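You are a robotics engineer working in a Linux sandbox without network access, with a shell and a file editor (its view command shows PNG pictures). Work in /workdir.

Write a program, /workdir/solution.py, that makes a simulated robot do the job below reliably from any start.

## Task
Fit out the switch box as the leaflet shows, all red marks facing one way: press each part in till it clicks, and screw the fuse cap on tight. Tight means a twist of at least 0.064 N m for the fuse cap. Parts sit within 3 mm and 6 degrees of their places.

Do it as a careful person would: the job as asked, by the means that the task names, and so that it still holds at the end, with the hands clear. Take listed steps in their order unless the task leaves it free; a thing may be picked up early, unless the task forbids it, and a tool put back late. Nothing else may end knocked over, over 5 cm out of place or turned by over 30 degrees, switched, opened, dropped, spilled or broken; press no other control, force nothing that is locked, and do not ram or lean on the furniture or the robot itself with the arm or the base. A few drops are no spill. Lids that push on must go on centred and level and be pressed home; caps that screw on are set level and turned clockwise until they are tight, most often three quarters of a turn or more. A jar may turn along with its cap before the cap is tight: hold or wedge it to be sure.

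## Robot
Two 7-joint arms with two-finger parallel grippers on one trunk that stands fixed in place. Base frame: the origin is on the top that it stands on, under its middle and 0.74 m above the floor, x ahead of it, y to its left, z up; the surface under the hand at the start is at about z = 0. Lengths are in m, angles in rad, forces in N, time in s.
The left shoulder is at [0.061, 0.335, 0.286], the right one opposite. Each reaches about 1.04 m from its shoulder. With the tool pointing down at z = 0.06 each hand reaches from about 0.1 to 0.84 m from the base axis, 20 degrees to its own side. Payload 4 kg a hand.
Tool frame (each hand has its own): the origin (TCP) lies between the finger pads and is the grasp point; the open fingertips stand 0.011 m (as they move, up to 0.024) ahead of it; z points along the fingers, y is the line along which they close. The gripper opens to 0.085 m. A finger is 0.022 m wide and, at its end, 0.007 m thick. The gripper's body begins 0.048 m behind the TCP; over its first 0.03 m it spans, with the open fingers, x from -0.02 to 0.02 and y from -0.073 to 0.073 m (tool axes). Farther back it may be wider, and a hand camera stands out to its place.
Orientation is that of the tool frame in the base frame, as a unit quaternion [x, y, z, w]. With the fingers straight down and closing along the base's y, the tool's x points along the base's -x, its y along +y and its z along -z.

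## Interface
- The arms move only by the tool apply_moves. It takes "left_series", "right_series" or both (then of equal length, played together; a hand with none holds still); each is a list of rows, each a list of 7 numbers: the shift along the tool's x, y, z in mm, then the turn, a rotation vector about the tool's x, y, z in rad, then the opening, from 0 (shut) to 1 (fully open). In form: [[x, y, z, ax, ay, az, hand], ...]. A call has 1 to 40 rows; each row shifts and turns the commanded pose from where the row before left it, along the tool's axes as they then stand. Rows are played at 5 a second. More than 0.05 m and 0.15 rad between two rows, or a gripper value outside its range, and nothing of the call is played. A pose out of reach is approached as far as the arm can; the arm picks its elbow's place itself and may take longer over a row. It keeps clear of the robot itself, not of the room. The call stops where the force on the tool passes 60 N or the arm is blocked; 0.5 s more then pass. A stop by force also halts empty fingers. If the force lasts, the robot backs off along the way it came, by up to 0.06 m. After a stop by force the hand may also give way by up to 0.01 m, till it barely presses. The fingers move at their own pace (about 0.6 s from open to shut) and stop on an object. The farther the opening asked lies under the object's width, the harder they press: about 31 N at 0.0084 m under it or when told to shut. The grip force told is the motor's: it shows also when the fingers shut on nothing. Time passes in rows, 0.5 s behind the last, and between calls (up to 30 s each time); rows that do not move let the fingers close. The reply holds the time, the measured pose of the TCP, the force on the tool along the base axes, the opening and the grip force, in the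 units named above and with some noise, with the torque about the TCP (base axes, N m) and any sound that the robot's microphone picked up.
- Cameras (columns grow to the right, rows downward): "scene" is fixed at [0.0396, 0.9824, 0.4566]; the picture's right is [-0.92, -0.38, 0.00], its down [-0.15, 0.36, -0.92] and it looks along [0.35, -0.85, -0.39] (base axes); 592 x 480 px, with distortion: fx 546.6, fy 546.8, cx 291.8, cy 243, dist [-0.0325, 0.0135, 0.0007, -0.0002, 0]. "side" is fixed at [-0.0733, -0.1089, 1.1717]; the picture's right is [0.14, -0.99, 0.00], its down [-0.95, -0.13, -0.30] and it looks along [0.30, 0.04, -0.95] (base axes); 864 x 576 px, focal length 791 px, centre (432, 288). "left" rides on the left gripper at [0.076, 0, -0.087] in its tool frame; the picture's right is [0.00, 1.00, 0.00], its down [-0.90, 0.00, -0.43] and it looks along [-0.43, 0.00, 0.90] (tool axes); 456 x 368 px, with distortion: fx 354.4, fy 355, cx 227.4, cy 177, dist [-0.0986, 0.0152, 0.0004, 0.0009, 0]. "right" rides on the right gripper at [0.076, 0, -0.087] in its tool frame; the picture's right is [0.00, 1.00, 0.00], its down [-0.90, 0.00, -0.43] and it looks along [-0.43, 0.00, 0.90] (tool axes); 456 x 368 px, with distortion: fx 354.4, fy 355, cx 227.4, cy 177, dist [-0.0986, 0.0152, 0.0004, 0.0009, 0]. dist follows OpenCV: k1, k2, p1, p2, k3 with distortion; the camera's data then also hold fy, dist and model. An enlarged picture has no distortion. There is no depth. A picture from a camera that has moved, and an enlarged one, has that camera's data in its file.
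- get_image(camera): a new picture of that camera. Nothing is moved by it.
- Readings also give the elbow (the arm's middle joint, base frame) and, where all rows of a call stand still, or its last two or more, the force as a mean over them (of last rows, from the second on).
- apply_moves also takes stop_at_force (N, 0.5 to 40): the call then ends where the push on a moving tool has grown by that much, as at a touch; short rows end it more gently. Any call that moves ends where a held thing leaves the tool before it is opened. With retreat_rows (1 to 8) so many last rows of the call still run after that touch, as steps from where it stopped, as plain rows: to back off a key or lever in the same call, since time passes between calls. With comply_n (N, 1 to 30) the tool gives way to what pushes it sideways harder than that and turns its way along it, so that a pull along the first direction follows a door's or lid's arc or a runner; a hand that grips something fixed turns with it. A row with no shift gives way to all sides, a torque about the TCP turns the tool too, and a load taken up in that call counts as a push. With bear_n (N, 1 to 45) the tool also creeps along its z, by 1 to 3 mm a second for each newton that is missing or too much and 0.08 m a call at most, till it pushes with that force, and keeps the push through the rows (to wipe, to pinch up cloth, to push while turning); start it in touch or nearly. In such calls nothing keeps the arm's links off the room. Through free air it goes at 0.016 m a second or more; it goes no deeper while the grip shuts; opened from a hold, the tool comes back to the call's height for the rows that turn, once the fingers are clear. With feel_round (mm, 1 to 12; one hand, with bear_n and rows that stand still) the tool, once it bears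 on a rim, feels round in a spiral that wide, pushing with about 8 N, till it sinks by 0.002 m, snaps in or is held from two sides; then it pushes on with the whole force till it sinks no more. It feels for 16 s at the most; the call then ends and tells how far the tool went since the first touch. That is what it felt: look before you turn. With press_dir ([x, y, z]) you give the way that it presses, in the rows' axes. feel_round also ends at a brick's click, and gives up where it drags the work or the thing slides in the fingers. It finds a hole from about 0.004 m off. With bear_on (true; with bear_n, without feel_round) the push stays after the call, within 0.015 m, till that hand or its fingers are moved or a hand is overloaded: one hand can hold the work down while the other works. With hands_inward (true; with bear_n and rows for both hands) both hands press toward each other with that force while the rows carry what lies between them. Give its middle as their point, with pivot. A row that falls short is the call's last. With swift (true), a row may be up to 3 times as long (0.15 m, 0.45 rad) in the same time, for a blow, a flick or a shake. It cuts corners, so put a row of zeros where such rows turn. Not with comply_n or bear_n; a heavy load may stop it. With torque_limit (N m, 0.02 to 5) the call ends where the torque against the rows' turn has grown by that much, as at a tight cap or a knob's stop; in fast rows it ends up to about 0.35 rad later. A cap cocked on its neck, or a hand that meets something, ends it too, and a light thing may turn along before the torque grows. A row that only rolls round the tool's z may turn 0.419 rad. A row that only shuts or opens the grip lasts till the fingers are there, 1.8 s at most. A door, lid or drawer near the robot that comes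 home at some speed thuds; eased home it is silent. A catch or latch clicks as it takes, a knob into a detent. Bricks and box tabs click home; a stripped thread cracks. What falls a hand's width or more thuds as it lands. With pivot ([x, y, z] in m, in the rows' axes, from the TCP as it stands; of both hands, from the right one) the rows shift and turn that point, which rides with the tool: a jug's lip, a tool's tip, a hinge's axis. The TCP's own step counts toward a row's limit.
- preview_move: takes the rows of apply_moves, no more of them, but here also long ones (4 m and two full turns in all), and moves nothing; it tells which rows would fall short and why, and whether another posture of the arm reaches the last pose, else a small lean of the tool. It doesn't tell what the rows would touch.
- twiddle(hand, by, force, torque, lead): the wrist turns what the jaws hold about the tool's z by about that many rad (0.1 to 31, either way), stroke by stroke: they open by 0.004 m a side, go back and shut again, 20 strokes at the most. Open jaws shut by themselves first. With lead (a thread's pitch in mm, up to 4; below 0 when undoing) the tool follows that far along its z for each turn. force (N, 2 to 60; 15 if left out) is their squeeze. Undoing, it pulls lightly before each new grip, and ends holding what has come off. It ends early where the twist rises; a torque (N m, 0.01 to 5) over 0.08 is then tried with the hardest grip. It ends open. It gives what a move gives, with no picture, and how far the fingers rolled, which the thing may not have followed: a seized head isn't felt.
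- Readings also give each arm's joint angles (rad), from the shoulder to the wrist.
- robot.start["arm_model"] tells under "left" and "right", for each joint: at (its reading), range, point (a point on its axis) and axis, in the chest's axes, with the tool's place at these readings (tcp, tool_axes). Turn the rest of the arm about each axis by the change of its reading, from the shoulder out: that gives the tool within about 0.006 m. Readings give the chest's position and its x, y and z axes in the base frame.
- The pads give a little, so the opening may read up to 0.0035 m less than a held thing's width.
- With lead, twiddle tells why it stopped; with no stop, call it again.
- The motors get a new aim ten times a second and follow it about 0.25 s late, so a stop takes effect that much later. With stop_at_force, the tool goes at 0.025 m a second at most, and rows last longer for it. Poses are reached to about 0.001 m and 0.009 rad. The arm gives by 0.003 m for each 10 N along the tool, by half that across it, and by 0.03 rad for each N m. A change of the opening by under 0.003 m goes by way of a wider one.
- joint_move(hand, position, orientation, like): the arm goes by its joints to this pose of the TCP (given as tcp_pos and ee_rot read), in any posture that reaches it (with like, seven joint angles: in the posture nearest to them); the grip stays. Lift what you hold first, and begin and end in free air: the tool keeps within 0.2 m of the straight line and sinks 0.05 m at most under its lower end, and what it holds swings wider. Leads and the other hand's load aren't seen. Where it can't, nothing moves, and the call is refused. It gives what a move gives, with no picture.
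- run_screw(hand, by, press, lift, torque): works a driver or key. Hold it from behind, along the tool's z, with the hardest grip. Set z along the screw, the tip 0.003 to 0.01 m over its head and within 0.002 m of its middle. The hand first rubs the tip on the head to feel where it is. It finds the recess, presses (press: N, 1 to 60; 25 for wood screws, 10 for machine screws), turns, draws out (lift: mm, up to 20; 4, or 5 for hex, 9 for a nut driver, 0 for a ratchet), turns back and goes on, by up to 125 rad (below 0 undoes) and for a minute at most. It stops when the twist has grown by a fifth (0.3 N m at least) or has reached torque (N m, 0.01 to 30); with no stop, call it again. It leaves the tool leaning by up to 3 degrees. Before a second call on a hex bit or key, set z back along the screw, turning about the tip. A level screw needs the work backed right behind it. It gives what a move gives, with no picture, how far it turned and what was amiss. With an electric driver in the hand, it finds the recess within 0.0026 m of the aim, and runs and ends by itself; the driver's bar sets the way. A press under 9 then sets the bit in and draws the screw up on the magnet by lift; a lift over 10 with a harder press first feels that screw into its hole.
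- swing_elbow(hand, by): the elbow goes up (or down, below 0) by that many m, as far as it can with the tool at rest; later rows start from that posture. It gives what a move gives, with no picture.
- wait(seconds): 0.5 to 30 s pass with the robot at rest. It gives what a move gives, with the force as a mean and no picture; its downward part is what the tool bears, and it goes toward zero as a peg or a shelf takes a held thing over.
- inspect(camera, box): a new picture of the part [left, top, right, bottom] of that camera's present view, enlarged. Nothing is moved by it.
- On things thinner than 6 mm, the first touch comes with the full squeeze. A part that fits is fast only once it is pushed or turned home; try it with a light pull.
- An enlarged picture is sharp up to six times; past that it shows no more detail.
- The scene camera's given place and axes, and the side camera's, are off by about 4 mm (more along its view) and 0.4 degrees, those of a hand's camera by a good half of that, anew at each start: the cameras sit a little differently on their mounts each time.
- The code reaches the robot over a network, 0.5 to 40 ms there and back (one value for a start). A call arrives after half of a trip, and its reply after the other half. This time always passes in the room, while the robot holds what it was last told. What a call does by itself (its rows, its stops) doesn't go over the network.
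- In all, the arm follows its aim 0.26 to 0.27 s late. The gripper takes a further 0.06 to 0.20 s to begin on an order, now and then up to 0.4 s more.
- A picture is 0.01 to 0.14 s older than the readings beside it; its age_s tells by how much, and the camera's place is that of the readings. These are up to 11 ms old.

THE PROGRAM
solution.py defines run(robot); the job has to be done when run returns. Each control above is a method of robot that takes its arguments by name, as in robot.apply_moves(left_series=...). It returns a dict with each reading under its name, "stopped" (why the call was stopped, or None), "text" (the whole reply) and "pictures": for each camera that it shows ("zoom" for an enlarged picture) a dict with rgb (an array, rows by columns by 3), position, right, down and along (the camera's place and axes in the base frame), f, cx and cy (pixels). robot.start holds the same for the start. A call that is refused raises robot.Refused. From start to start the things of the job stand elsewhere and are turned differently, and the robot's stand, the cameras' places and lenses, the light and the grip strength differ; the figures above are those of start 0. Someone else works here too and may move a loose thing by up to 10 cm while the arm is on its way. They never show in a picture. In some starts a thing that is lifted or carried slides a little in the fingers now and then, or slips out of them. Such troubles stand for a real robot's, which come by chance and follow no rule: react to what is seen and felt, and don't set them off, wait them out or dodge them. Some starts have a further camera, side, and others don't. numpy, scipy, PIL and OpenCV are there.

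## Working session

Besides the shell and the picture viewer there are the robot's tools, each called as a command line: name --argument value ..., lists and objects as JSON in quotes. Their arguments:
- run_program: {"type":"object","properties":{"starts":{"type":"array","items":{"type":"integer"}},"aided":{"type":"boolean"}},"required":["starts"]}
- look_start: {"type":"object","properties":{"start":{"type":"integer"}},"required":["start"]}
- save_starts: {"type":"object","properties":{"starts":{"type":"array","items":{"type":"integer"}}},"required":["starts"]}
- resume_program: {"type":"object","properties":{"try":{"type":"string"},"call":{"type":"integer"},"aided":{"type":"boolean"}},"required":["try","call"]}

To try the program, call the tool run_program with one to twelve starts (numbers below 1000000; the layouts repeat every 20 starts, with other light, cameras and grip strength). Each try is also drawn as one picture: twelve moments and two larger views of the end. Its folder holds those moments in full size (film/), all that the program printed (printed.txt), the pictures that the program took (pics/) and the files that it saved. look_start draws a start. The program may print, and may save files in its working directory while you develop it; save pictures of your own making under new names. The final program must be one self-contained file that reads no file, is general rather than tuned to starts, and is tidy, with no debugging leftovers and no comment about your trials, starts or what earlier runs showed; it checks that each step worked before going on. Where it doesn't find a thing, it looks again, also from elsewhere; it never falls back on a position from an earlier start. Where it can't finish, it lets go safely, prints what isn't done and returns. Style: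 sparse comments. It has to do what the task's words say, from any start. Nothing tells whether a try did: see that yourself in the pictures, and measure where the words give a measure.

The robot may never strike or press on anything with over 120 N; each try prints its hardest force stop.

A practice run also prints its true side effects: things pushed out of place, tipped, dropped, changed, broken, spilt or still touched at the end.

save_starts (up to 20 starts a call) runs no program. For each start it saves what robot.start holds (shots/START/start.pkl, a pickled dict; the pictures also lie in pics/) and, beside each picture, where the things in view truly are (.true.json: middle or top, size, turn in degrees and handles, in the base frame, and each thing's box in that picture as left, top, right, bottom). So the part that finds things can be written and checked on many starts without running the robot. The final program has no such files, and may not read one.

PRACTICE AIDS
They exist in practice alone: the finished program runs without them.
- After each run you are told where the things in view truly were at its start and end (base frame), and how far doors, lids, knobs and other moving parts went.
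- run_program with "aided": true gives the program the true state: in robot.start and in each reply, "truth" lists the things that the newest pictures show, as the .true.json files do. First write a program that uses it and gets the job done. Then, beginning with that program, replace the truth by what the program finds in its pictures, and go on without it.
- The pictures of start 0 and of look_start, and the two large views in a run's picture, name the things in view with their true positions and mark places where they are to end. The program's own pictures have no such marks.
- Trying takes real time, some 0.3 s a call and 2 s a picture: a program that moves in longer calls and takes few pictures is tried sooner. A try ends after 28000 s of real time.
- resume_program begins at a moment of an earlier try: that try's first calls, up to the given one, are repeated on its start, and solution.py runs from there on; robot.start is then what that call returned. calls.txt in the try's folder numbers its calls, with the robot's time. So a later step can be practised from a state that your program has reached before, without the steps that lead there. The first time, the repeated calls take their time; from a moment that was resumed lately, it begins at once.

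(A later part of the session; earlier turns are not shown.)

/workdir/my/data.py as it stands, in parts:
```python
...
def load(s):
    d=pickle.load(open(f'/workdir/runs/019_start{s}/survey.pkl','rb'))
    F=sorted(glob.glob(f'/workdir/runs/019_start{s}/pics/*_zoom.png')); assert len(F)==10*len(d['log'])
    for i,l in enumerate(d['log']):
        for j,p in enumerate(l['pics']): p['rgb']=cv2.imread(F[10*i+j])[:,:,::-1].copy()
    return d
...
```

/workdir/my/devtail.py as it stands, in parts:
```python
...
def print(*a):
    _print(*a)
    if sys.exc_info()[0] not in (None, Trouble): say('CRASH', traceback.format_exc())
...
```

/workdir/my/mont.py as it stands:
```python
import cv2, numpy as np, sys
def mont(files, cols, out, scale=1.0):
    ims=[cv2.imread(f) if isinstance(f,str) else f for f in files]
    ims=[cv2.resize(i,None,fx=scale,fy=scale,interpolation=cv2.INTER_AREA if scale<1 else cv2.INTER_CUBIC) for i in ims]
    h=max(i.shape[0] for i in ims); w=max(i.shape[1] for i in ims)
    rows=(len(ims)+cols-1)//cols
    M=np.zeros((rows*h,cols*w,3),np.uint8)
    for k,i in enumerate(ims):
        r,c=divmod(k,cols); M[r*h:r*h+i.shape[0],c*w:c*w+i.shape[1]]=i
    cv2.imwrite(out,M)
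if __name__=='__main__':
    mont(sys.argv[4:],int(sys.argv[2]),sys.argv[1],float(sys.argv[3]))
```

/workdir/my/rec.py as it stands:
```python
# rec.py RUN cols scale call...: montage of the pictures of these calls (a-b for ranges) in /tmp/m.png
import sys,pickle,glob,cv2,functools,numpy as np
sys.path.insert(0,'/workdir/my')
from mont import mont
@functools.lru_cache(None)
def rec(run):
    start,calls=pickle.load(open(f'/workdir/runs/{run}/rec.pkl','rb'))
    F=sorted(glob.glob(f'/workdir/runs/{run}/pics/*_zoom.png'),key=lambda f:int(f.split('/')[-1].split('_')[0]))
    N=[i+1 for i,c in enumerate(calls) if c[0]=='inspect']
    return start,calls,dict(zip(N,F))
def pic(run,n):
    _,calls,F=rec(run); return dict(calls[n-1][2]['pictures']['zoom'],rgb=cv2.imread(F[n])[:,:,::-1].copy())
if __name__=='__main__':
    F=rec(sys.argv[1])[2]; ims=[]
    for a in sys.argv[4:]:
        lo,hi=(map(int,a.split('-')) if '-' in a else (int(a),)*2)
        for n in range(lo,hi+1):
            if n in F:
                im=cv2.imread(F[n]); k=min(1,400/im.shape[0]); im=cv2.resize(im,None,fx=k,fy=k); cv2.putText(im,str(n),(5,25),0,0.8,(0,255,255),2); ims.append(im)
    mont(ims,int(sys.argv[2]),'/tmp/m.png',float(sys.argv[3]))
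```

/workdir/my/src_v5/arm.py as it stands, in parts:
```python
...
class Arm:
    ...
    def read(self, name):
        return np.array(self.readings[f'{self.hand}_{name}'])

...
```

View /tmp/m.png

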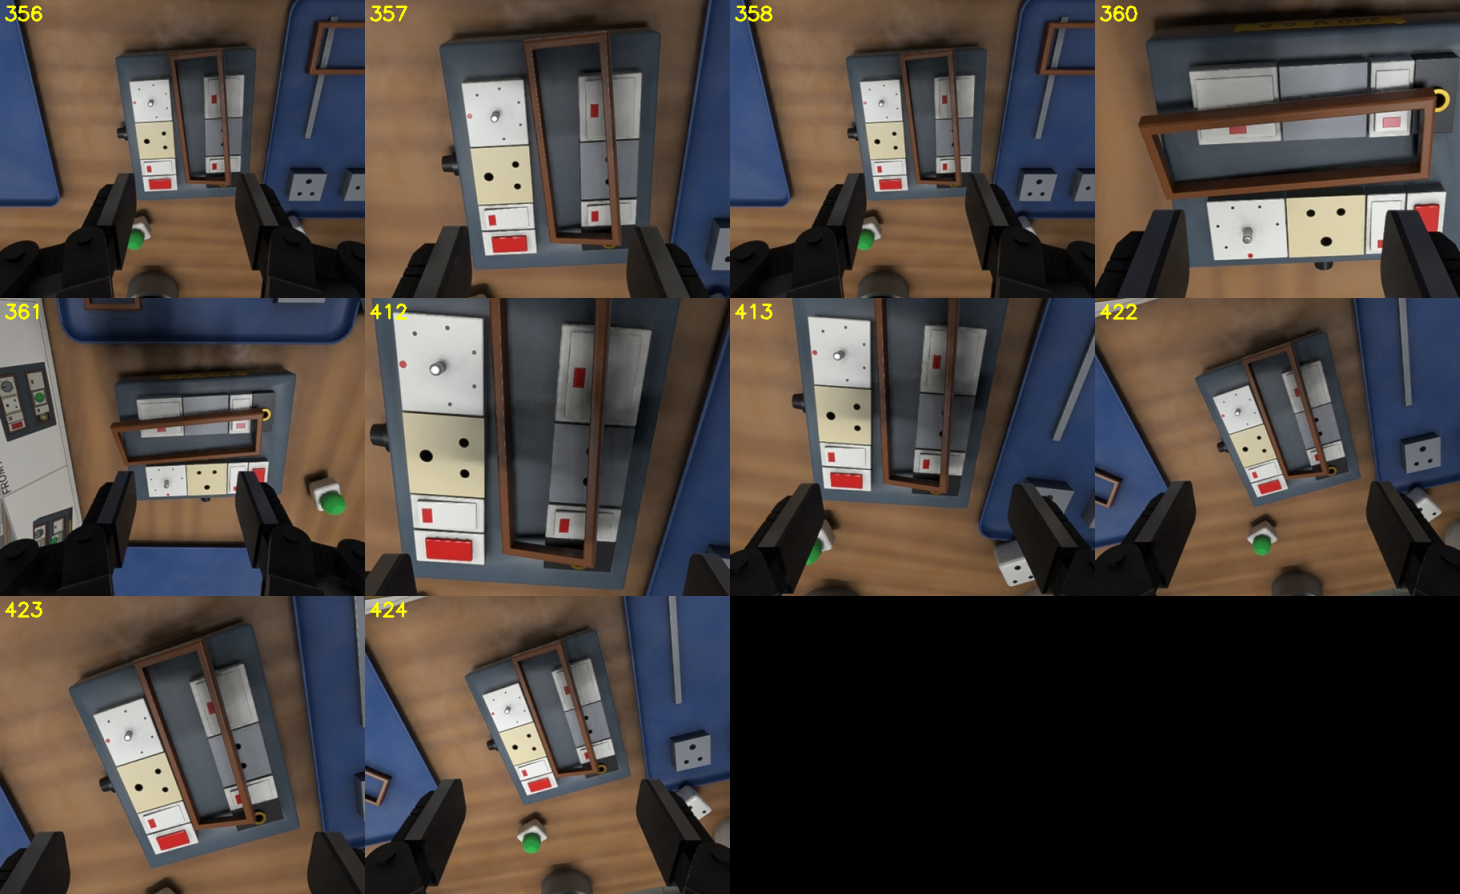

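```bash
cd /workdir/my; export OMP_NUM_THREADS=1 OPENBLAS_NUM_THREADS=1; grep -E "calib|table" ../runs/028_start78/log.txt | cut -c1-400; python3 - <<'P'
import rec,numpy as np
s,c,F=rec.rec('028_start78'); last={}
for n in sorted(F):
    for t in c[n-1][2]['truth']:
        if t['name'] in('switch box','switch box leaflet'):
            if t['name'] not in last or np.abs(np.subtract(t['centre'],last[t['name']])).max()>0.003: print(n,t['name'],t['centre'],t['yaw'])
            last[t['name']]=t['centre']
P
awk '$1>=500 && $1<=630' ../runs/028_start78/log.txt | cut -c1-200
```

```text
  31   74.4 calib right [ -3.1   2.1 -10.8] [-0.   0.1 -0.4] box [ 236.9 -257.9   -0.2] yaw 5.7 tilt 0.0 sup 0.90
  41  102.8 calib left [-1.5  0.4 -4. ] [ 0.4 -0.1  0.3] box [ 238.3 -257.6    0. ] yaw 5.2 tilt 0.0 sup 0.76
  41  102.8 table [-100. -820.  692.  428.] | leaflet [ 483.5 -215.7   -0. ] yaw -91.1 tilt 0.0 | box [ 238.3 -257.6    0. ] yaw 5.2 tilt 0.0 | tray [320.1  89.9   0.1] yaw 90.0 tilt 0.0 | tray [ 319.9 -518.6   -0. ] yaw 89.9 tilt 0.0 | rack [ 322.1 -520.6    3.9] yaw -89.3 tilt 0.0
4 switch box [0.237, -0.251, 0.021] 5.0
14 switch box leaflet [0.576, -0.215, 0.133] -90.0
616 switch box [0.407, -0.153, 0.021] 0.0
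619 switch box leaflet [0.604, -0.218, 0.133] -90.0
 500  916.9 seated True [ 0.  -0.1 -0.1] [ 0. -0.  0.] fit 0.61
 500  916.9 done fuse (-62.5, -42, 36) clicks 10
 500  916.9 PRESS fuse
 504  928.3 box [-0.1 -1.4  0. ] [-0.  -0.  -0.4] sup 0.76 3500
 506  933.4    apply l {'stop_at_force': 4} [ 179.8 -306.1   92. ] F [0.1, -0.6, 0.8] gap 0.0001 
 507  935.2    apply l {'bear_n': 4} [ 180.1 -306.6   91.8] F [-0.4, 0.8, 4.6] gap 0.0001 
 508  936.2 == knob
 508  936.2 plan direct right cost 0.7 lean 0 goal [ 284.  -212.1   54.8]
 513  946.2 see knob mid [ 275.8 -569.5   12.3] yaw 167.7 tilt 0.0 fit 0.88 v1 SURE
 513  946.2 examined knob -> [ 0.  -0.4  0. ] [-0.  -0.   0.2]
 517  952.1    apply r {'stop_at_force': 5} [ 275.5 -569.5   32.7] F [-0.1, -0.3, 0.0] gap 0.0439 
 519  954.8 pick True gap 30.0
 521  961.6 box [-0.6  0.4  0. ] [-0.   0.   0.4] sup 0.66 3834
 523  963.2 box [-0.5 -0.3  0.1] [-0.   0.   0.1] sup 0.77 2839
 524  964.3 over [-0.4 -0.2 16.8] [-0.1 -0.1 -0.2] true [0.1 1.9 6.2] t0
 525  965.8    apply r {'stop_at_force': 3} [ 282.3 -212.2   95.4] F [-0.2, -0.2, -0.3] gap 0.03 
 526  969.2    apply r {'bear_n': 7} [ 284.2 -212.7   83. ] F [-0.1, -0.7, 5.6] gap 0.03 heard: snap
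 526  969.2 in True True [ 1.9 -1.5 -0.6] [-0.1 -0.2 -0.2]
 527  970.5    apply r {'bear_n': 3} [ 284.3 -212.7   83. ] F [0.4, -0.4, 2.9] gap 0.03 
 531  973.6 seated True [ 0.6  0.6 -0.2] [ 0.   0.1 -0.3] fit 0.83
 531  973.6 done knob (50, 42, 54) clicks 11
 531  973.6 == fuse cap
 531  973.6 plan direct None
 531  973.6 plan STAGE right cost 0.2 lean 0 goal [ 400. -200.    0.]
 534  983.0 see fuse cap mid [ 198.8 -628.1   14. ] yaw 8.9 tilt 0.0 fit 0.92 v1 SURE
 534  983.0 examined fuse cap -> [-0.1  0.2 -0. ] [-0.  -0.  -0.4]
 538  988.5    apply r {'stop_at_force': 5} [ 199.2 -627.7   36.7] F [0.2, 0.3, 0.0] gap 0.042 
 540  991.2 pick True gap 21.0
 540  991.2 PUT fuse cap [ 400. -200.    0.] yaw 45.0 tilt 0.0
 543 1002.8    apply r {'stop_at_force': 2.5} [ 399.9 -199.7   32.5] F [-1.1, 0.5, 0.5] gap 0.021 stopped in row 24 (right hand): the force on the tool changed by as much as was asked; the commanded p
 546 1006.8 == fuse cap
 546 1006.8 plan direct left cost 0.4 lean 0 goal [ 179.1 -306.7   58.8]
 551 1018.3 see fuse cap mid [ 399.8 -199.1   10. ] yaw 13.2 tilt 0.0 fit 0.89 v1 SURE
 551 1018.3 examined fuse cap -> [0.7 0.5 0.1] [ 0.3 -0.   0.4]
 555 1024.0    apply l {'stop_at_force': 5} [ 400.1 -199.1   32.6] F [0.0, 0.7, -0.8] gap 0.0419 
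 557 1026.7 pick True gap 21.1
 559 1029.6 box [0.7 0.5 0. ] [ 0. -0.  0.] sup 0.70 3758
 561 1030.9 box [-0.   0.2  0.1] [ 0.   0.  -0.1] sup 0.80 2634
 562 1032.0 over [ 0.3  0.4 16.1] [-0.1  0.1  0.1] true [-0.8 -2.1  6. ] t0
 563 1033.5    apply l {'stop_at_force': 3} [ 180.3 -306.1  101.3] F [-0.1, -0.1, -0.6] gap 0.0211 
 564 1036.9    apply l {'bear_n': 7} [ 179.4 -306.2   89.5] F [-1.2, 1.8, 6.7] gap 0.0211 
 564 1036.9 in True False [-0.5  0.3 -2. ] [-0.2  0.3  0.1]
 565 1038.3    apply l {'bear_n': 4, 'torque_limit': 0.15} [ 179.4 -306.1   89.3] F [-0.1, -1.6, 3.8] gap 0.0211 left hand out of reach, approached as far as the arm can: row 3 (row 3: the arm would m
 567 1039.3 REFUSED joint_move it found no way there; nothing moved
 567 1039.3 TROUBLE joint_move refused: it found no way there; nothing moved
 568 1041.4    apply l  [ 178.5 -305.3  139.5] F [0.0, -0.5, 0.7] gap 0.0297 left hand out of reach, approached as far as the arm can: row 2 (row 2: the arm would meet the other arm; short by 0.006 m 
 568 1041.4 == fuse cap
 571 1050.4 visit right [ 472. -584.    0.] 0.34
 573 1050.4 see fuse cap mid [ 471.  -663.7   16.1] yaw 96.1 tilt 98.0 fit 0.34 v1 
 574 1054.8 visit right [440. -72.   0.] 0.34
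 576 1058.0 visit right [572. 132.   0.] 0.34
 578 1058.0 see fuse cap mid [472.9   8.9   3.5] yaw -65.1 tilt 74.7 fit 0.25 v1 
 579 1058.0 see fuse cap mid [688.6  93.7  13.2] yaw -1.4 tilt 74.7 fit 0.29 v1 
 580 1058.0 see fuse cap mid [483.7 109.9  -2.1] yaw 153.5 tilt 106.5 fit 0.16 v1 
 581 1058.0 see fuse cap mid [658.4  69.1  10. ] yaw -29.0 tilt 0.0 fit 0.02 v1 
 582 1064.4 visit right [232. -68.   0.] 0.34
 584 1070.0 visit right [  80. -428.    0.] 0.34
 586 1070.0 see fuse cap mid [ 170.8 -577.8    8.1] yaw -13.6 tilt 80.6 fit 0.01 v1 
 588 1077.7 visit right [572. 156.   0.] 0.34
 592 1090.9 visit left [572. 308.   0.] 0.34
 594 1090.9 see fuse cap mid [660.5 280.7  13.7] yaw -65.1 tilt 119.6 fit 0.09 v1 
 596 1096.4 visit left [ 236.9 -250.4   66.2] 0.32
 597 1096.4 box [-0.2 -0.2 -0. ] [ 0.   0.  -0.4] sup 0.68 4844
 598 1096.4 see fuse cap mid [ 178.4 -305.    64. ] yaw -8.5 tilt 0.0 fit 0.88 v1 SURE
 599 1096.4 plan direct None
 599 1096.4 plan STAGE left cost 0.7 lean 8 goal [ 400. -200.    0.]
 603 1109.9 see fuse cap mid [ 177.8 -307.3   64. ] yaw -8.6 tilt 0.0 fit 0.93 v1 SURE
 603 1109.9 examined fuse cap -> [-0.2 -2.3  0. ] [ 0.  -0.  -0.1]
 607 1115.7    apply l {'stop_at_force': 5} [ 179.5 -306.6   85.6] F [0.1, -0.3, 0.7] gap 0.0418 
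 609 1117.9 pick True gap 22.2
 609 1117.9 PUT fuse cap [ 400. -200.    0.] yaw -90.0 tilt 0.0
 611 1124.3    joint l  [ 395.3 -206.5  161.6] F [-9.5, -4.3, -2.4] gap 0.0236 heard: pop
 612 1125.8    joint l  [ 404.8 -204.4   82.5] F [-0.8, 0.0, -0.1] gap 0.0116 stopped (left hand): the held thing left the tool; the commanded pose is now the measured one
 612 1125.8 TROUBLE the fuse cap slipped out of the fingers
 612 1125.8 DOUBT [ 404.  -203.    60.9]
 613 1127.0 == fuse cap
 615 1129.9 visit left [ 236.7 -250.6   66.1] 0.32
 618 1136.4 visit left [ 236.7 -250.6   36.1] 0.42
 619 1136.4 FOUND BOX [ 408.3 -161.2   -0. ] yaw -0.4 tilt 0.0 sup 0.94
 619 1136.4 box [179.2  80.4  -0.9] [ 0.   0.  -5.8] sup 0.94 3218
 621 1136.4 see fuse cap mid [360.2 -72.8  13.7] yaw 3.9 tilt 70.0 fit 0.22 v1 
 622 1136.4 see fuse cap mid [396.6 -63.1  17.2] yaw -19.7 tilt 109.1 fit 0.28 v1 
 624 1142.8 visit left [440. -28.   0.] 0.34
 626 1144.9 visit left [484. 180.   0.] 0.34
 629 1152.3 visit left [ 468. -264.    0.] 0.34
```

View /workdir/runs/028_start78/film.png

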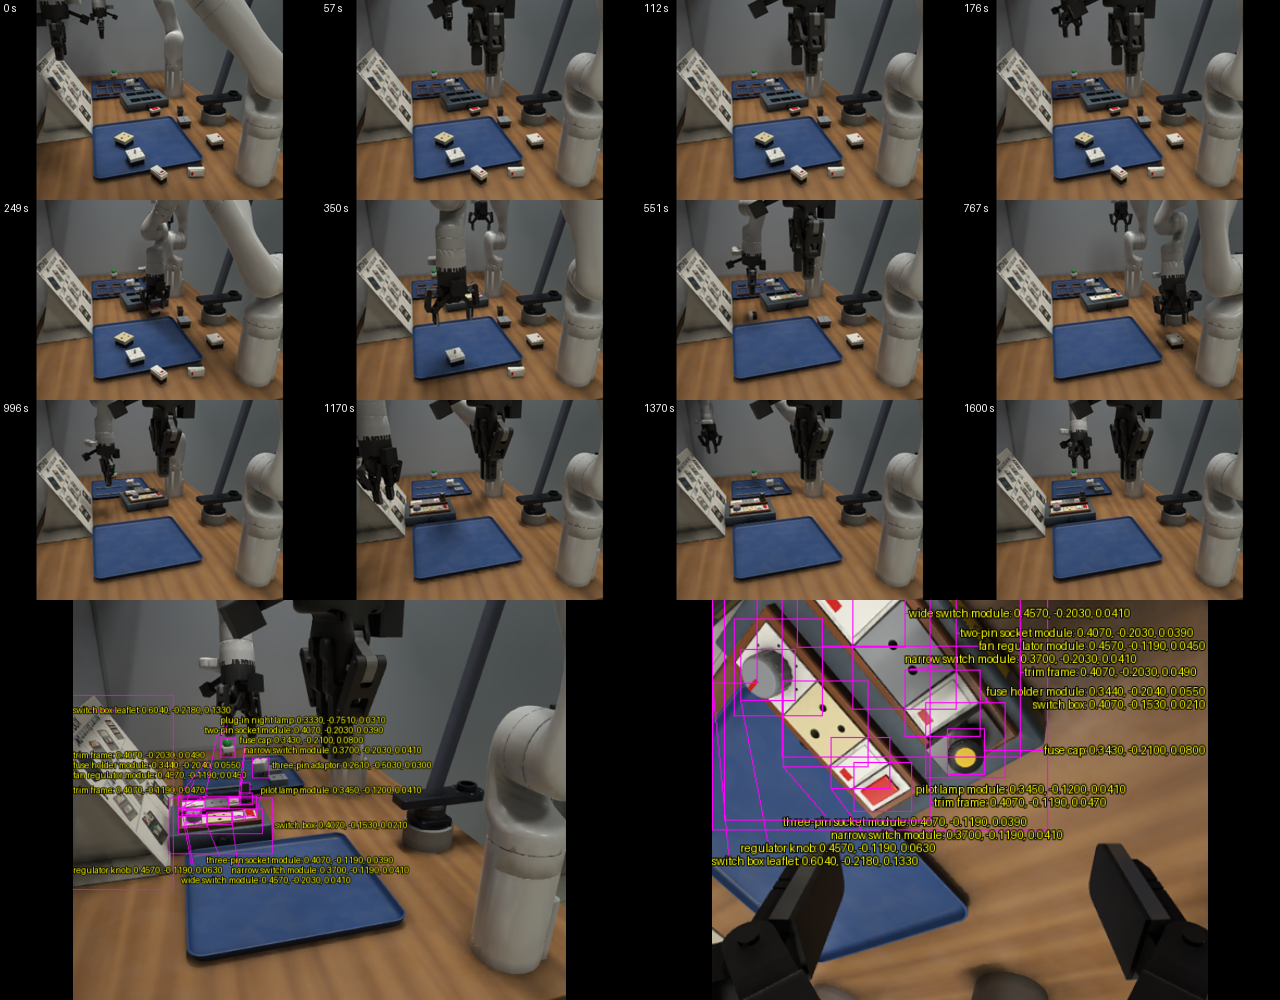

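```bash
cd /workdir/my; export OMP_NUM_THREADS=1 OPENBLAS_NUM_THREADS=1; grep -h "out of reach" ../runs/028*/log.txt | cut -c1-420 | head; for r in 73 78 65; do grep -B3 -A1 "REFUSED" ../runs/028_start$r/log.txt | cut -c1-170; done; python3 - <<'P'
import rec,numpy as np,glob,os
np.set_printoptions(precision=2,suppress=True,linewidth=200)
for run in ('028_start73','028_start78','028_start65'):
    s,c,F=rec.rec(run); now=dict(s)
    for n,(name,k,r) in enumerate(c,1):
        if isinstance(r,dict): now.update(r)
        else:
            h=k['hand']; o='left' if h=='right' else 'right'
            print(run,n,h,'from',np.array(now[h+'_tcp_pos']),np.array(now[h+'_joint angles']),'to',np.array(k['position']),np.array(k['like']),'other',np.array(now[o+'_tcp_pos']), 'gap',now[h+'_finger_gap'])
P
```

```text
 161  326.6    apply r  [147.1 301.4 163. ] F [0.4, 0.7, 0.2] gap 0.0241 right hand out of reach, approached as far as the arm can: row 5 (row 5: the arm would meet the other arm; short by 0.005 m and 0.0 rad)
 565 1038.3    apply l {'bear_n': 4, 'torque_limit': 0.15} [ 179.4 -306.1   89.3] F [-0.1, -1.6, 3.8] gap 0.0211 left hand out of reach, approached as far as the arm can: row 3 (row 3: the arm would meet the robot's body; short by 0.0 m and 0.017 rad)
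 568 1041.4    apply l  [ 178.5 -305.3  139.5] F [0.0, -0.5, 0.7] gap 0.0297 left hand out of reach, approached as far as the arm can: row 2 (row 2: the arm would meet the other arm; short by 0.006 m and 0.0 rad)
 235  454.5    apply r {'stop_at_force': 5} [387.  363.2  29.3] F [0.5, -0.2, 0.2] gap 0.0652 
 237  457.2 pick True gap 45.3
 237  457.2 PUT fuse holder [140.  60.   0.] yaw 45.0 tilt 0.0
 238  457.2 REFUSED joint_move it found no way there; nothing moved
 238  457.2 TROUBLE joint_move refused: it found no way there; nothing moved
 306  587.2    apply r {'stop_at_force': 5} [ 411.8 -128.8   30.8] F [0.2, 0.8, -0.2] gap 0.0653 
 308  589.9 pick True gap 44.6
 308  589.9 PUT narrow switch [360.  40.   4.] yaw -90.0 tilt 0.0
 309  589.9 REFUSED joint_move it found no way there; nothing moved
 309  589.9 TROUBLE joint_move refused: it found no way there; nothing moved
--
 564 1036.9    apply l {'bear_n': 7} [ 179.4 -306.2   89.5] F [-1.2, 1.8, 6.7] gap 0.0211 
 564 1036.9 in True False [-0.5  0.3 -2. ] [-0.2  0.3  0.1]
 565 1038.3    apply l {'bear_n': 4, 'torque_limit': 0.15} [ 179.4 -306.1   89.3] F [-0.1, -1.6, 3.8] gap 0.0211 left hand out of reach, approached as far as the arm can:
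 567 1039.3 REFUSED joint_move it found no way there; nothing moved
 567 1039.3 TROUBLE joint_move refused: it found no way there; nothing moved
 431  825.2    apply l {'stop_at_force': 5} [223.7  43.9  33. ] F [0.3, 0.4, 0.4] gap 0.0604 
 433  828.0 pick True gap 39.9
 433  828.0 PUT adaptor [240.  60.   0.] yaw 135.0 tilt 0.0
 434  828.0 REFUSED joint_move it found no way there; nothing moved
 434  828.0 TROUBLE joint_move refused: it found no way there; nothing moved
--
 449  863.5    apply l {'stop_at_force': 5} [225.4  43.4  33.1] F [-0.5, -1.4, -0.8] gap 0.0599 
 451  866.2 pick True gap 40.2
 451  866.2 PUT adaptor [240.  60.   0.] yaw 135.0 tilt 0.0
 452  866.2 REFUSED joint_move it found no way there; nothing moved
 452  866.2 TROUBLE joint_move refused: it found no way there; nothing moved
--
 467  902.6    apply l {'stop_at_force': 5} [227.6  42.2  34. ] F [-0.5, -1.1, -1.4] gap 0.0599 
 469  905.3 pick True gap 39.8
 469  905.3 PUT adaptor [240.  60.   0.] yaw 135.0 tilt 0.0
 470  905.3 REFUSED joint_move it found no way there; nothing moved
 470  905.3 TROUBLE joint_move refused: it found no way there; nothing moved
028_start73 238 right from [0.39 0.36 0.15] [ 1.39  0.92  0.07  1.52 -1.25 -0.58  0.77] to [ 0.22 -0.08  0.33] [ 1.   -0.01  0.    1.81 -0.    1.34  0.21] other [0.22 0.53 0.33] gap 0.0453
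028_start78 309 right from [ 0.41 -0.13  0.16] [ 0.58  0.68 -0.01  1.47  0.09  1.4   0.16] to [0.51 0.04 0.34] [ 0.63  0.18 -0.    2.04  1.08 -0.11 -0.16] other [0.32 0.33 0.33] gap 0.0446
028_start78 567 left from [ 0.18 -0.3   0.09] [ 1.33  1.01 -0.13  0.94  0.11  1.2  -0.43] to [ 0.18 -0.31  0.09] [ 1.38  1.   -0.    0.95  0.    1.19 -0.38] other [ 0.05 -0.59  0.33] gap 0.0297
028_start65 434 left from [0.22 0.05 0.16] [ 1.52  0.63 -0.04  1.85  0.56  1.33  0.47] to [0.23 0.05 0.17] [ 1.53  0.6   0.    1.87  0.57  1.32 -2.64] other [ 0.3  -0.43  0.33] gap 0.0399
028_start65 452 left from [0.22 0.04 0.16] [ 1.58  0.65  0.04  1.84  0.55  1.31 -2.66] to [0.23 0.05 0.17] [1.53 0.6  0.   1.87 0.57 1.32 0.5 ] other [ 0.3  -0.43  0.33] gap 0.0402
028_start65 470 left from [0.23 0.04 0.16] [ 1.52  0.64 -0.03  1.83  0.57  1.34  0.48] to [0.23 0.05 0.17] [ 1.53  0.6   0.    1.86  0.57  1.32 -2.65] other [ 0.3  -0.43  0.33] gap 0.0398
```

```bash
cd /workdir/my; export OMP_NUM_THREADS=1 OPENBLAS_NUM_THREADS=1; grep -E "knob" -A0 ../runs/028_start79/log.txt | cut -c1-170; awk '/== knob/{f=1} /== fuse cap/{f=0} f' ../runs/028_start79/log.txt | cut -c1-170;  awk '/== night lamp/{f=1} f' ../runs/028_start65/log.txt | cut -c1-170
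```

```text
  47  117.6 see knob mid [ 136.9 -243.4    8.3] yaw 36.3 tilt 0.0 fit 0.92 v1 SURE
--
  74  147.9 see knob mid [187.3 324.2  15.9] yaw 96.4 tilt 115.2 fit 0.29 v1 
--
 334  540.2 == knob
--
 340  554.0 see knob mid [ 136.9 -242.4    8.3] yaw 35.8 tilt 0.0 fit 0.93 v1 SURE
 340  554.0 examined knob -> [0.5 0.8 0. ] [-0.   0.  -0.5]
--
 361  588.6 done knob (50, 42, 54) clicks 10
 361  588.6 PRESS knob
 334  540.2 == knob
 334  540.2 plan direct left cost 0.4 lean 0 goal [437.1 -28.7  54. ]
 340  554.0 see knob mid [ 136.9 -242.4    8.3] yaw 35.8 tilt 0.0 fit 0.93 v1 SURE
 340  554.0 examined knob -> [0.5 0.8 0. ] [-0.   0.  -0.5]
 344  559.2    apply l {'stop_at_force': 5} [ 137.8 -242.6   28.8] F [-0.1, -0.6, 0.1] gap 0.0502 
 346  561.9 pick True gap 29.9
 348  571.2 box [-0.9 -1.1 -0. ] [ 0.  -0.  -0.4] sup 0.59 3445
 350  572.5 box [0.1 0.  0. ] [-0.  -0.  -0.1] sup 0.72 2333
 351  573.5 over [-0.1 -0.2 18. ] [-0.1 -0.1 -0.1] true [-0.   0.6  7.8] t3
 352  575.0    apply l {'stop_at_force': 3} [435.2 -29.3  96.3] F [0.2, 0.1, -0.8] gap 0.029 
 353  578.4    apply l {'bear_n': 7} [435.3 -29.7  81.4] F [-0.5, -0.4, 6.1] gap 0.029 heard: snap, pop
 354  580.1    apply l {'bear_n': 12} [435.2 -29.7  81.3] F [-0.3, 0.8, 12.2] gap 0.029 
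 355  581.9    apply l {'bear_n': 18} [435.2 -29.7  81.3] F [-0.5, 0.9, 18.3] gap 0.029 
 356  583.6    apply l {'bear_n': 25} [435.2 -29.7  81. ] F [0.4, -0.5, 25.2] gap 0.029 
 356  583.6 in True False [ 0.8  0.7 -1.7] [ 0.9  0.  -0.5]
 357  584.9    apply l {'bear_n': 3} [434.7 -29.   81. ] F [1.4, -1.7, 4.9] gap 0.029 
 361  588.6 seated True [-0.1 -0.5 -0.3] [ 0. -0.  0.] fit 0.74
 361  588.6 done knob (50, 42, 54) clicks 10
 361  588.6 PRESS knob
 364  592.1 box [ 0.2  0.2 -0. ] [ 0.   0.  -0.1] sup 0.64 3001
 366  597.1    apply l {'stop_at_force': 4} [435.3 -28.2  95. ] F [0.0, -0.1, 3.3] gap 0.0 
 367  598.8    apply l {'bear_n': 8} [435.3 -28.2  94.9] F [-0.9, -0.5, 7.5] gap 0.0 
 368  600.5    apply l {'bear_n': 16} [435.2 -28.1  94.8] F [-0.5, -0.3, 14.7] gap 0.0 
 369  602.3    apply l {'bear_n': 26} [435.2 -28.1  94.7] F [1.2, -1.0, 25.6] gap 0.0 
 370  603.2 PRESS fan regulator
 373  605.2 box [ 0.4 -0.  -0. ] [ 0. -0. -0.] sup 0.64 3876
 375  610.7    apply l {'stop_at_force': 4} [434.9 -29.3  77. ] F [0.2, 1.0, 0.8] gap 0.0369 heard: snap / stopped in row 16 (left hand): the force on the tool changed by
 516 1005.4 == night lamp
 516 1005.4 plan direct right cost 3.3 lean 60 goal [366.6  55.6  37.6]
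 516 1005.4 plan STAGE right cost 3.5 lean 60 goal [180. -20.   0.]
 521 1021.4 see night lamp mid [260.  -81.   20.3] yaw -74.0 tilt 91.1 fit 0.88 v1 
 521 1021.4 see night lamp mid [259.5 -82.3  18.8] yaw -123.2 tilt 91.0 fit 0.79 v3 SURE
 521 1021.4 examined night lamp -> [1.8 2.  1.1] [ 1.5 -1.2  3.4]
 525 1028.2    apply r {'stop_at_force': 5} [262.5 -73.7  35. ] F [-0.3, -1.1, -0.7] gap 0.0538 
 527 1030.7 pick True gap 34.1
 530 1040.1 box [ 0.   0.6 -0. ] [-0.  -0.   0.6] sup 0.70 1410
 532 1041.8 box [0.3 0.4 0. ] [-0.   0.   0.3] sup 0.71 1743
 532 1041.8 TROUBLE the night lamp cannot be fitted as it is held
 533 1043.1 PUT night lamp [ 248.3 -110.6   19.3] yaw -123.2 tilt 91.0
 537 1059.0    apply r {'stop_at_force': 2.5} [263.1 -74.8  35. ] F [0.5, -0.6, 0.7] gap 0.0341 stopped in row 24 (right hand): the force on the tool changed by as much a
 540 1062.4 == night lamp
 540 1062.4 plan direct right cost 4.3 lean 60 goal [367.7  54.7  37.6]
 540 1062.4 plan STAGE left cost 3.4 lean 60 goal [180. -20.   0.]
 544 1071.4 see night lamp mid [261.  -82.4  20.2] yaw -173.6 tilt 90.3 fit 0.88 v1 
 544 1071.4 examined night lamp -> [-1.1 -0.8  1.3] [ 0.1 -0.8  0.4]
 548 1077.0    apply r {'stop_at_force': 5} [264.9 -75.   33.8] F [0.8, -0.7, 0.5] gap 0.0545 
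 550 1079.7 pick True gap 33.9
 553 1088.6 box [ 0.3 -0.4 -0. ] [-0. -0. -0.] sup 0.73 1332
 555 1090.2 box [-0.2  0.3  0. ] [-0.  0. -0.] sup 0.73 1701
 556 1091.5 over [-0.3 -0.1 23.6] [-0.1 -0.1 -0.1] true [2.8 0.4 1.4] t2
 557 1092.9    apply r {'stop_at_force': 3} [368.6  40.   97.4] F [-0.2, -0.2, 0.9] gap 0.0339 stopped in row 4 (right hand): the force on the tool changed by as much as 
 558 1096.2    apply r {'bear_n': 7} [368.4  39.5  96.8] F [-1.4, -1.4, 5.5] gap 0.0339 
 559 1101.4    apply r {'bear_n': 8, 'feel_round': 3} [365.8  38.7  85.5] F [0.2, 0.5, -0.6] gap 0.0339 the right tool went since the first touch: [-0.0024, -0.0007, -0.0
 560 1103.1    apply r {'bear_n': 12} [366.2  38.5  81.5] F [-0.4, -1.8, 10.1] gap 0.0339 heard: snap
 560 1103.1 in True True [-1.4  1.3  5.4] [-1.4 -1.2 -0.3]
 561 1104.5    apply r {'bear_n': 3} [366.2  38.7  81.6] F [-0.3, 1.0, 2.7] gap 0.0339 
 565 1107.7 seated True [-0.5 -0.3  0.5] [-0.1 -0.1 -0. ] fit 0.86
 565 1107.7 done night lamp (0, -42, 38) clicks 13
 567 1116.4 end cpu 153 rss 489 /workdir/runs/028_start65
```

```bash
cd /workdir/my; export OMP_NUM_THREADS=1 OPENBLAS_NUM_THREADS=1; python3 - <<'P'
import rec,numpy as np
s,c,F=rec.rec('028_start79')
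for n in sorted(F):
    for t in c[n-1][2]['truth']:
        if 'knob' in t['name'] and n>330: print(n,t['centre'],t['yaw'],t['tilt'])
for n in range(344,350): print(n,c[n-1][0],c[n-1][2].get('left_finger_gap'),c[n-1][2].get('left_grasp_force'))
P
python3 rec.py 028_start79 4 0.9 340 348 350 361 364 373;  grep -h "over " ../runs/028*/log.txt | awk '{print $NF}' | sort | uniq -c
```

```text
340 [0.137, -0.242, 0.009] 36.0 0
341 [0.137, -0.242, 0.009] 36.0 0
348 [0.438, -0.028, 0.135] -84.0 3
350 [0.436, -0.028, 0.088] -84.0 3
361 [0.436, -0.028, 0.063] -84.0 0
364 [0.436, -0.028, 0.063] -84.0 0
373 [0.436, -0.028, 0.063] -84.0 0
380 [0.436, -0.028, 0.063] -84.0 0
381 [0.436, -0.028, 0.063] -84.0 0
396 [0.436, -0.028, 0.063] -84.0 0
397 [0.436, -0.028, 0.063] -84.0 0
404 [0.436, -0.028, 0.063] -84.0 0
406 [0.436, -0.028, 0.063] -84.0 0
418 [0.436, -0.028, 0.063] -84.0 0
421 [0.436, -0.028, 0.063] -84.0 0
422 [0.436, -0.028, 0.063] -84.0 0
429 [0.436, -0.028, 0.063] -84.0 0
431 [0.436, -0.028, 0.063] -84.0 0
440 [0.436, -0.028, 0.063] -84.0 0
443 [0.436, -0.028, 0.063] -84.0 0
444 [0.436, -0.028, 0.063] -84.0 0
451 [0.436, -0.028, 0.063] -84.0 0
453 [0.436, -0.028, 0.063] -84.0 0
463 [0.436, -0.028, 0.063] -84.0 0
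344 apply_moves 0.0502 0.1
345 apply_moves 0.0299 42.0
346 apply_moves 0.0299 42.4
347 joint_move 0.029 40.0
348 inspect None None
349 joint_move 0.029 40.2
    117 t0
     26 t1
      2 t11
      8 t2
      3 t3
```

View /tmp/m.png

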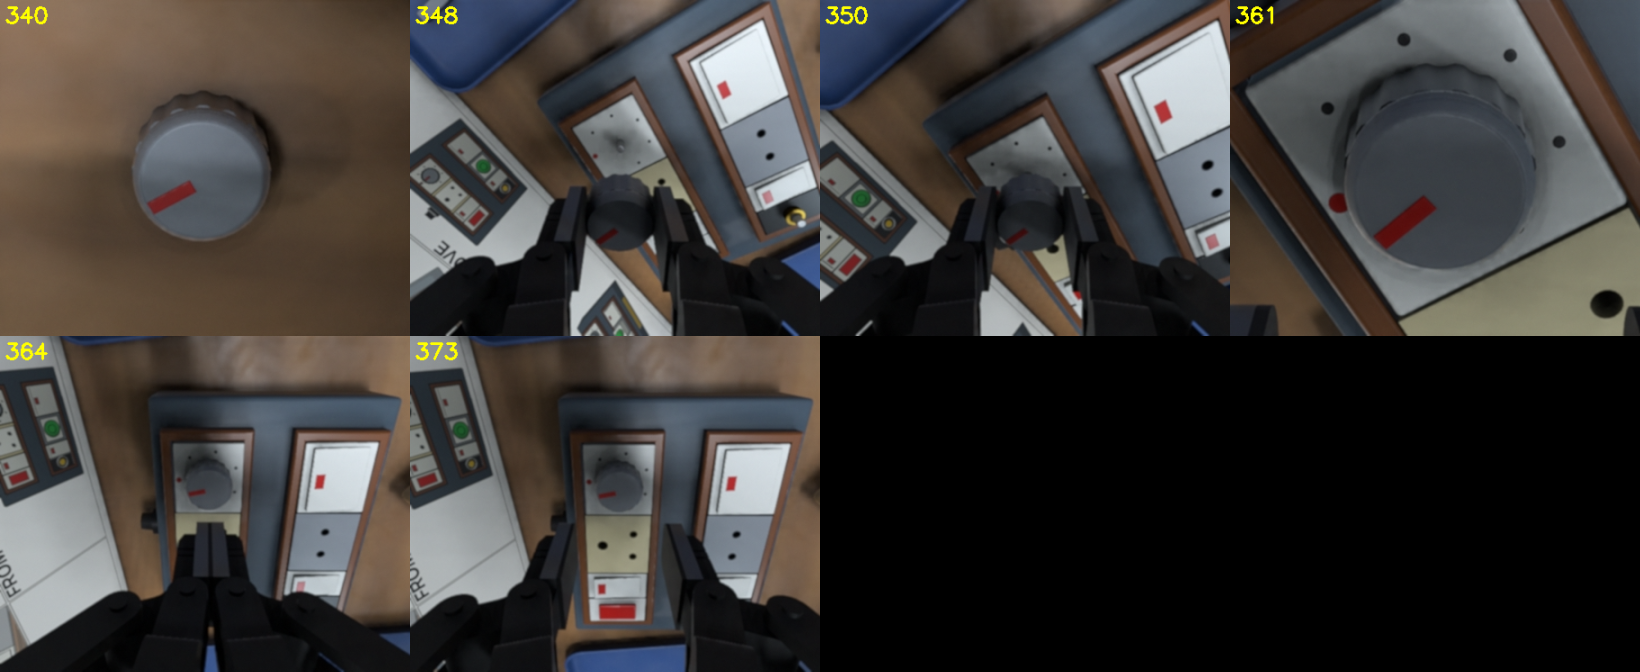

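```bash
cd /workdir/my; export OMP_NUM_THREADS=1 OPENBLAS_NUM_THREADS=1; python3 - <<'P'
import rec,numpy as np,glob,os,pickle
from scipy.spatial.transform import Rotation as Rot
for d in sorted(glob.glob('/workdir/runs/02[2-8]*')):
    run=os.path.basename(d)
    if not os.path.exists(d+'/rec.pkl'): continue
    s,c=pickle.load(open(d+'/rec.pkl','rb')); L=open(d+'/log.txt').read().split('\n'); cur=None
    for l in L:
        if ' == ' in l: cur=l.split('== ')[1]
        if 'pick True' in l and cur in('knob','fuse cap'):
            n=int(l.split()[0]); h='left' if 'left_series' in c[n-1][1] else 'right'
            nm='regulator knob' if cur=='knob' else 'fuse cap'; out=[]; now={}
            for m in range(n-9,min(n+16,len(c))):
                r=c[m-1][2]
                if not isinstance(r,dict): continue
                now.update(r)
                if c[m-1][0]=='inspect':
                    t=[t for t in r.get('truth',[]) if t['name']==nm]
                    if t and h+'_ee_rot' in now:
                        R=Rot.from_quat(now[h+'_ee_rot']).as_matrix(); a=(np.degrees(np.arctan2(R[1,1],R[0,1]))-t[0]['yaw'])%180
                        out.append('%.0f(%.1f)'%(a,now[h+'_finger_gap']*1000))
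            print(run,cur,l.split()[-1],out)
P
```

```text
022_start40 knob 30.2 ['60(85.3)', '60(85.3)', '59(30.2)', '59(30.2)', '59(30.2)', '59(30.2)', '59(36.5)']
022_start40 fuse cap 22.0 ['64(85.1)', '64(85.1)', '64(22.0)', '64(22.0)', '64(22.0)', '64(22.0)']
022_start41 knob 29.8 ['60(85.3)', '60(85.3)', '59(29.8)', '59(29.8)', '59(29.8)', '59(29.8)', '59(36.9)']
022_start41 fuse cap 22.0 ['27(85.3)', '27(85.3)', '27(22.0)', '27(22.0)', '27(22.0)', '27(22.0)']
022_start43 knob 30.1 ['60(85.3)', '60(85.3)', '60(30.1)', '60(30.1)', '60(30.1)', '60(30.1)', '60(36.9)']
022_start43 fuse cap 22.0 ['64(85.2)', '64(85.2)', '64(22.0)', '94(84.9)', '94(84.9)']
022_start43 fuse cap 22.1 ['94(84.9)', '94(84.9)', '94(22.1)', '94(22.1)', '94(22.1)', '94(22.1)']
022_start44 knob 29.9 ['29(84.9)', '29(84.9)', '31(29.9)', '31(29.9)', '31(29.9)', '31(29.9)']
022_start44 fuse cap 20.9 ['103(85.2)', '103(85.2)', '102(20.9)', '102(20.9)', '102(20.9)', '102(20.9)']
022_start46 knob 29.8 ['150(85.4)', '150(85.4)', '150(29.8)', '150(29.8)', '149(29.8)', '149(29.8)', '149(37.1)']
022_start46 fuse cap 21.2 ['176(85.2)', '176(85.2)', '176(21.2)', '176(21.2)', '177(21.2)', '177(21.2)']
022_start47 knob 30.1 ['90(84.9)', '90(84.9)', '90(30.1)', '90(30.1)', '90(30.1)', '90(30.1)', '90(36.8)']
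022_start47 fuse cap 21.5 ['53(85.2)', '53(85.2)', '52(21.5)', '52(21.5)', '52(21.5)', '52(21.5)']
022_start49 knob 30.1 ['29(85.3)', '29(85.3)', '30(30.1)', '30(30.1)', '30(30.1)', '30(30.1)', '30(36.8)']
022_start49 fuse cap 22.0 ['54(85.0)', '54(85.0)', '54(22.0)', '54(22.0)', '54(21.7)', '54(21.7)']
028_start65 knob 30.0 ['149(85.3)', '149(85.3)', '150(30.0)', '150(30.0)', '150(37.4)', '7(85.4)']
028_start65 fuse cap 21.3 ['46(85.4)', '46(85.4)', '46(21.3)', '46(21.3)', '103(33.0)']
028_start70 knob 30.2 ['150(85.1)', '150(85.1)', '149(30.2)', '149(30.2)', '149(36.8)']
028_start70 fuse cap 21.8 ['27(85.1)', '27(85.1)', '26(21.8)', '26(21.8)']
028_start71 knob 30.1 ['120(85.1)', '120(85.1)', '119(30.1)', '119(30.1)', '119(37.0)', '141(85.3)']
028_start71 fuse cap 21.5 ['109(85.3)', '109(85.3)', '109(21.5)', '109(21.5)']
028_start72 knob 30.0 ['179(85.3)', '179(85.3)', '179(30.0)', '179(30.0)', '179(36.8)', '21(84.6)']
028_start72 fuse cap 21.8 ['116(84.6)', '116(84.6)', '116(21.8)', '116(21.8)']
028_start73 knob 30.1 ['120(85.1)', '120(85.1)', '120(30.1)', '120(30.1)', '120(37.1)']
028_start73 fuse cap 21.2 ['12(85.2)', '12(85.2)', '14(21.2)', '14(21.2)']
028_start76 knob 30.1 ['149(85.3)', '149(85.3)', '149(30.1)', '150(30.1)', '150(36.7)', '121(84.5)']
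028_start76 fuse cap 22.0 ['90(84.5)', '90(84.5)', '89(22.0)', '89(22.0)']
028_start77 knob 30.2 ['151(85.0)', '151(85.0)', '150(30.2)', '150(30.2)', '150(37.3)', '108(84.8)']
028_start77 fuse cap 22.0 ['92(84.8)', '92(84.8)', '92(22.0)', '92(22.0)']
028_start78 knob 30.0 ['30(84.7)', '30(84.7)', '30(30.0)', '31(30.0)', '31(37.0)', '63(84.9)']
028_start78 fuse cap 21.0 ['102(84.9)', '102(84.9)', '176(29.5)', '176(29.5)']
028_start78 fuse cap 21.1 ['43(85.1)', '43(85.1)', '43(21.1)', '44(21.1)', '102(29.7)']
028_start78 fuse cap 22.2 ['123(85.2)', '123(85.2)', '142(11.6)', '67(11.6)', '67(11.6)', '67(11.6)', '67(11.6)']
028_start78 fuse cap 21.8 ['80(85.6)', '80(85.6)', '79(21.8)', '79(21.8)', '79(21.8)', '79(21.8)']
028_start78 fuse cap 21.3 ['109(85.2)', '109(85.2)', '109(21.3)', '108(21.3)', '106(21.5)', '106(21.5)']
028_start79 knob 29.9 ['60(85.1)', '60(85.1)', '49(29.0)', '49(29.0)', '48(37.4)']
028_start79 fuse cap 20.8 ['124(85.1)', '124(85.1)', '154(85.2)', '154(85.2)']
028_start79 fuse cap 22.2 ['154(85.2)', '154(85.2)', '158(21.8)', '158(21.8)']
```

```bash
cd /workdir/my; export OMP_NUM_THREADS=1 OPENBLAS_NUM_THREADS=1; python3 - <<'P'
import rec,numpy as np,glob,os,pickle
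np.set_printoptions(precision=3,suppress=True,linewidth=200)
s,c,F=rec.rec('028_start78')
for n in range(607,613): r=c[n-1][2]; print(n,c[n-1][0],r['left_tcp_pos'],r['left_contact_force'],r['left_ft_torque'])
print(s['arm_model']['left']['range'])
for d in sorted(glob.glob('/workdir/runs/028*')):
    s,c=pickle.load(open(d+'/rec.pkl','rb')); now=dict(s)
    for n,(name,k,r) in enumerate(c,1):
        if not isinstance(r,dict): continue
        if name=='twiddle':
            h=k['hand']; print(d[-2:],n,h,'q7 %.2f -> %.2f'%(now[h+'_joint angles'][6],r[h+'_joint angles'][6]),'rolled',r['fingers rolled'],'dt %.0f'%(r['t']-now['t']),'dz %.1f'%(1000*(r[h+'_tcp_pos'][2]-now[h+'_tcp_pos'][2])),(r['stopped'] or '')[:50], [l for l in r['text'].split('\n') if 'stroke' in l or 'twist' in l][-1:])
        now.update(r)
P
```

```text
607 apply_moves [0.1795, -0.3066, 0.0856] [0.1, -0.3, 0.7] [0.01, 0.01, 0.03]
608 apply_moves [0.1795, -0.3066, 0.0856] [0.2, 0.8, -0.4] [0.01, 0.02, -0.01]
609 apply_moves [0.1813, -0.3052, 0.1565] [-1.2, -0.1, -9.6] [-0.01, 0.05, 0.03]
610 joint_move [0.1818, -0.3052, 0.157] [0.6, -0.6, -10.1] [-0.02, 0.1, 0.0]
611 joint_move [0.3953, -0.2065, 0.1616] [-9.5, -4.3, -2.4] [-0.25, 0.49, 0.13]
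612 joint_move [0.4048, -0.2044, 0.0825] [-0.8, 0.0, -0.1] [-0.02, 0.0, 0.02]
[[-3.05433, 3.05433], [-2.19911, 2.19911], [-3.05433, 3.05433], [0.03491, 2.53073], [-3.05433, 3.05433], [-2.04204, 2.04204], [-3.05433, 3.05433]]
65 401 right q7 -2.84 -> -2.56 rolled 6.301 dt 32 dz -1.0  ['strokes: 3']
65 402 right q7 -2.56 -> -1.81 rolled 2.985 dt 26 dz -0.8 the twist at the wrist rose to the torque asked fo ['stopped: the twist at the wrist rose to the torque asked for']
70 482 right q7 -2.69 -> -2.37 rolled 6.301 dt 32 dz -0.8  ['strokes: 3']
70 483 right q7 -2.37 -> -1.85 rolled 3.334 dt 27 dz -0.1 the twist at the wrist rose to the torque asked fo ['stopped: the twist at the wrist rose to the torque asked for']
71 458 right q7 -2.79 -> -2.38 rolled 6.301 dt 32 dz -0.8  ['strokes: 3']
71 459 right q7 -2.38 -> -1.95 rolled 3.334 dt 26 dz -0.6 the twist at the wrist rose to the torque asked fo ['stopped: the twist at the wrist rose to the torque asked for']
72 372 right q7 -2.80 -> -2.56 rolled 6.301 dt 31 dz -1.1  ['strokes: 3']
72 373 right q7 -2.56 -> -2.00 rolled 3.002 dt 26 dz -0.5 the twist at the wrist rose to the torque asked fo ['stopped: the twist at the wrist rose to the torque asked for']
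73 465 right q7 -2.72 -> -2.27 rolled 6.301 dt 32 dz -1.0  ['strokes: 3']
73 466 right q7 -2.27 -> -1.72 rolled 3.054 dt 26 dz -0.4 the twist at the wrist rose to the torque asked fo ['stopped: the twist at the wrist rose to the torque asked for']
76 482 right q7 -2.84 -> -2.56 rolled 6.301 dt 31 dz -1.8  ['strokes: 3']
76 483 right q7 -2.56 -> -0.49 rolled 3.683 dt 35 dz -0.5 the twist at the wrist rose to the torque asked fo ['stopped: the twist at the wrist rose to the torque asked for']
77 384 right q7 -2.80 -> -2.48 rolled 6.301 dt 32 dz -1.8  ['strokes: 3']
77 385 right q7 -2.48 -> -1.87 rolled 3.351 dt 27 dz -0.5 the twist at the wrist rose to the torque asked fo ['stopped: the twist at the wrist rose to the torque asked for']
79 413 right q7 -2.77 -> -2.47 rolled 6.301 dt 31 dz 0.1  ['strokes: 3']
79 414 right q7 -2.47 -> -1.85 rolled 3.159 dt 26 dz 0.0 the twist at the wrist rose to the torque asked fo ['stopped: the twist at the wrist rose to the torque asked for']
```

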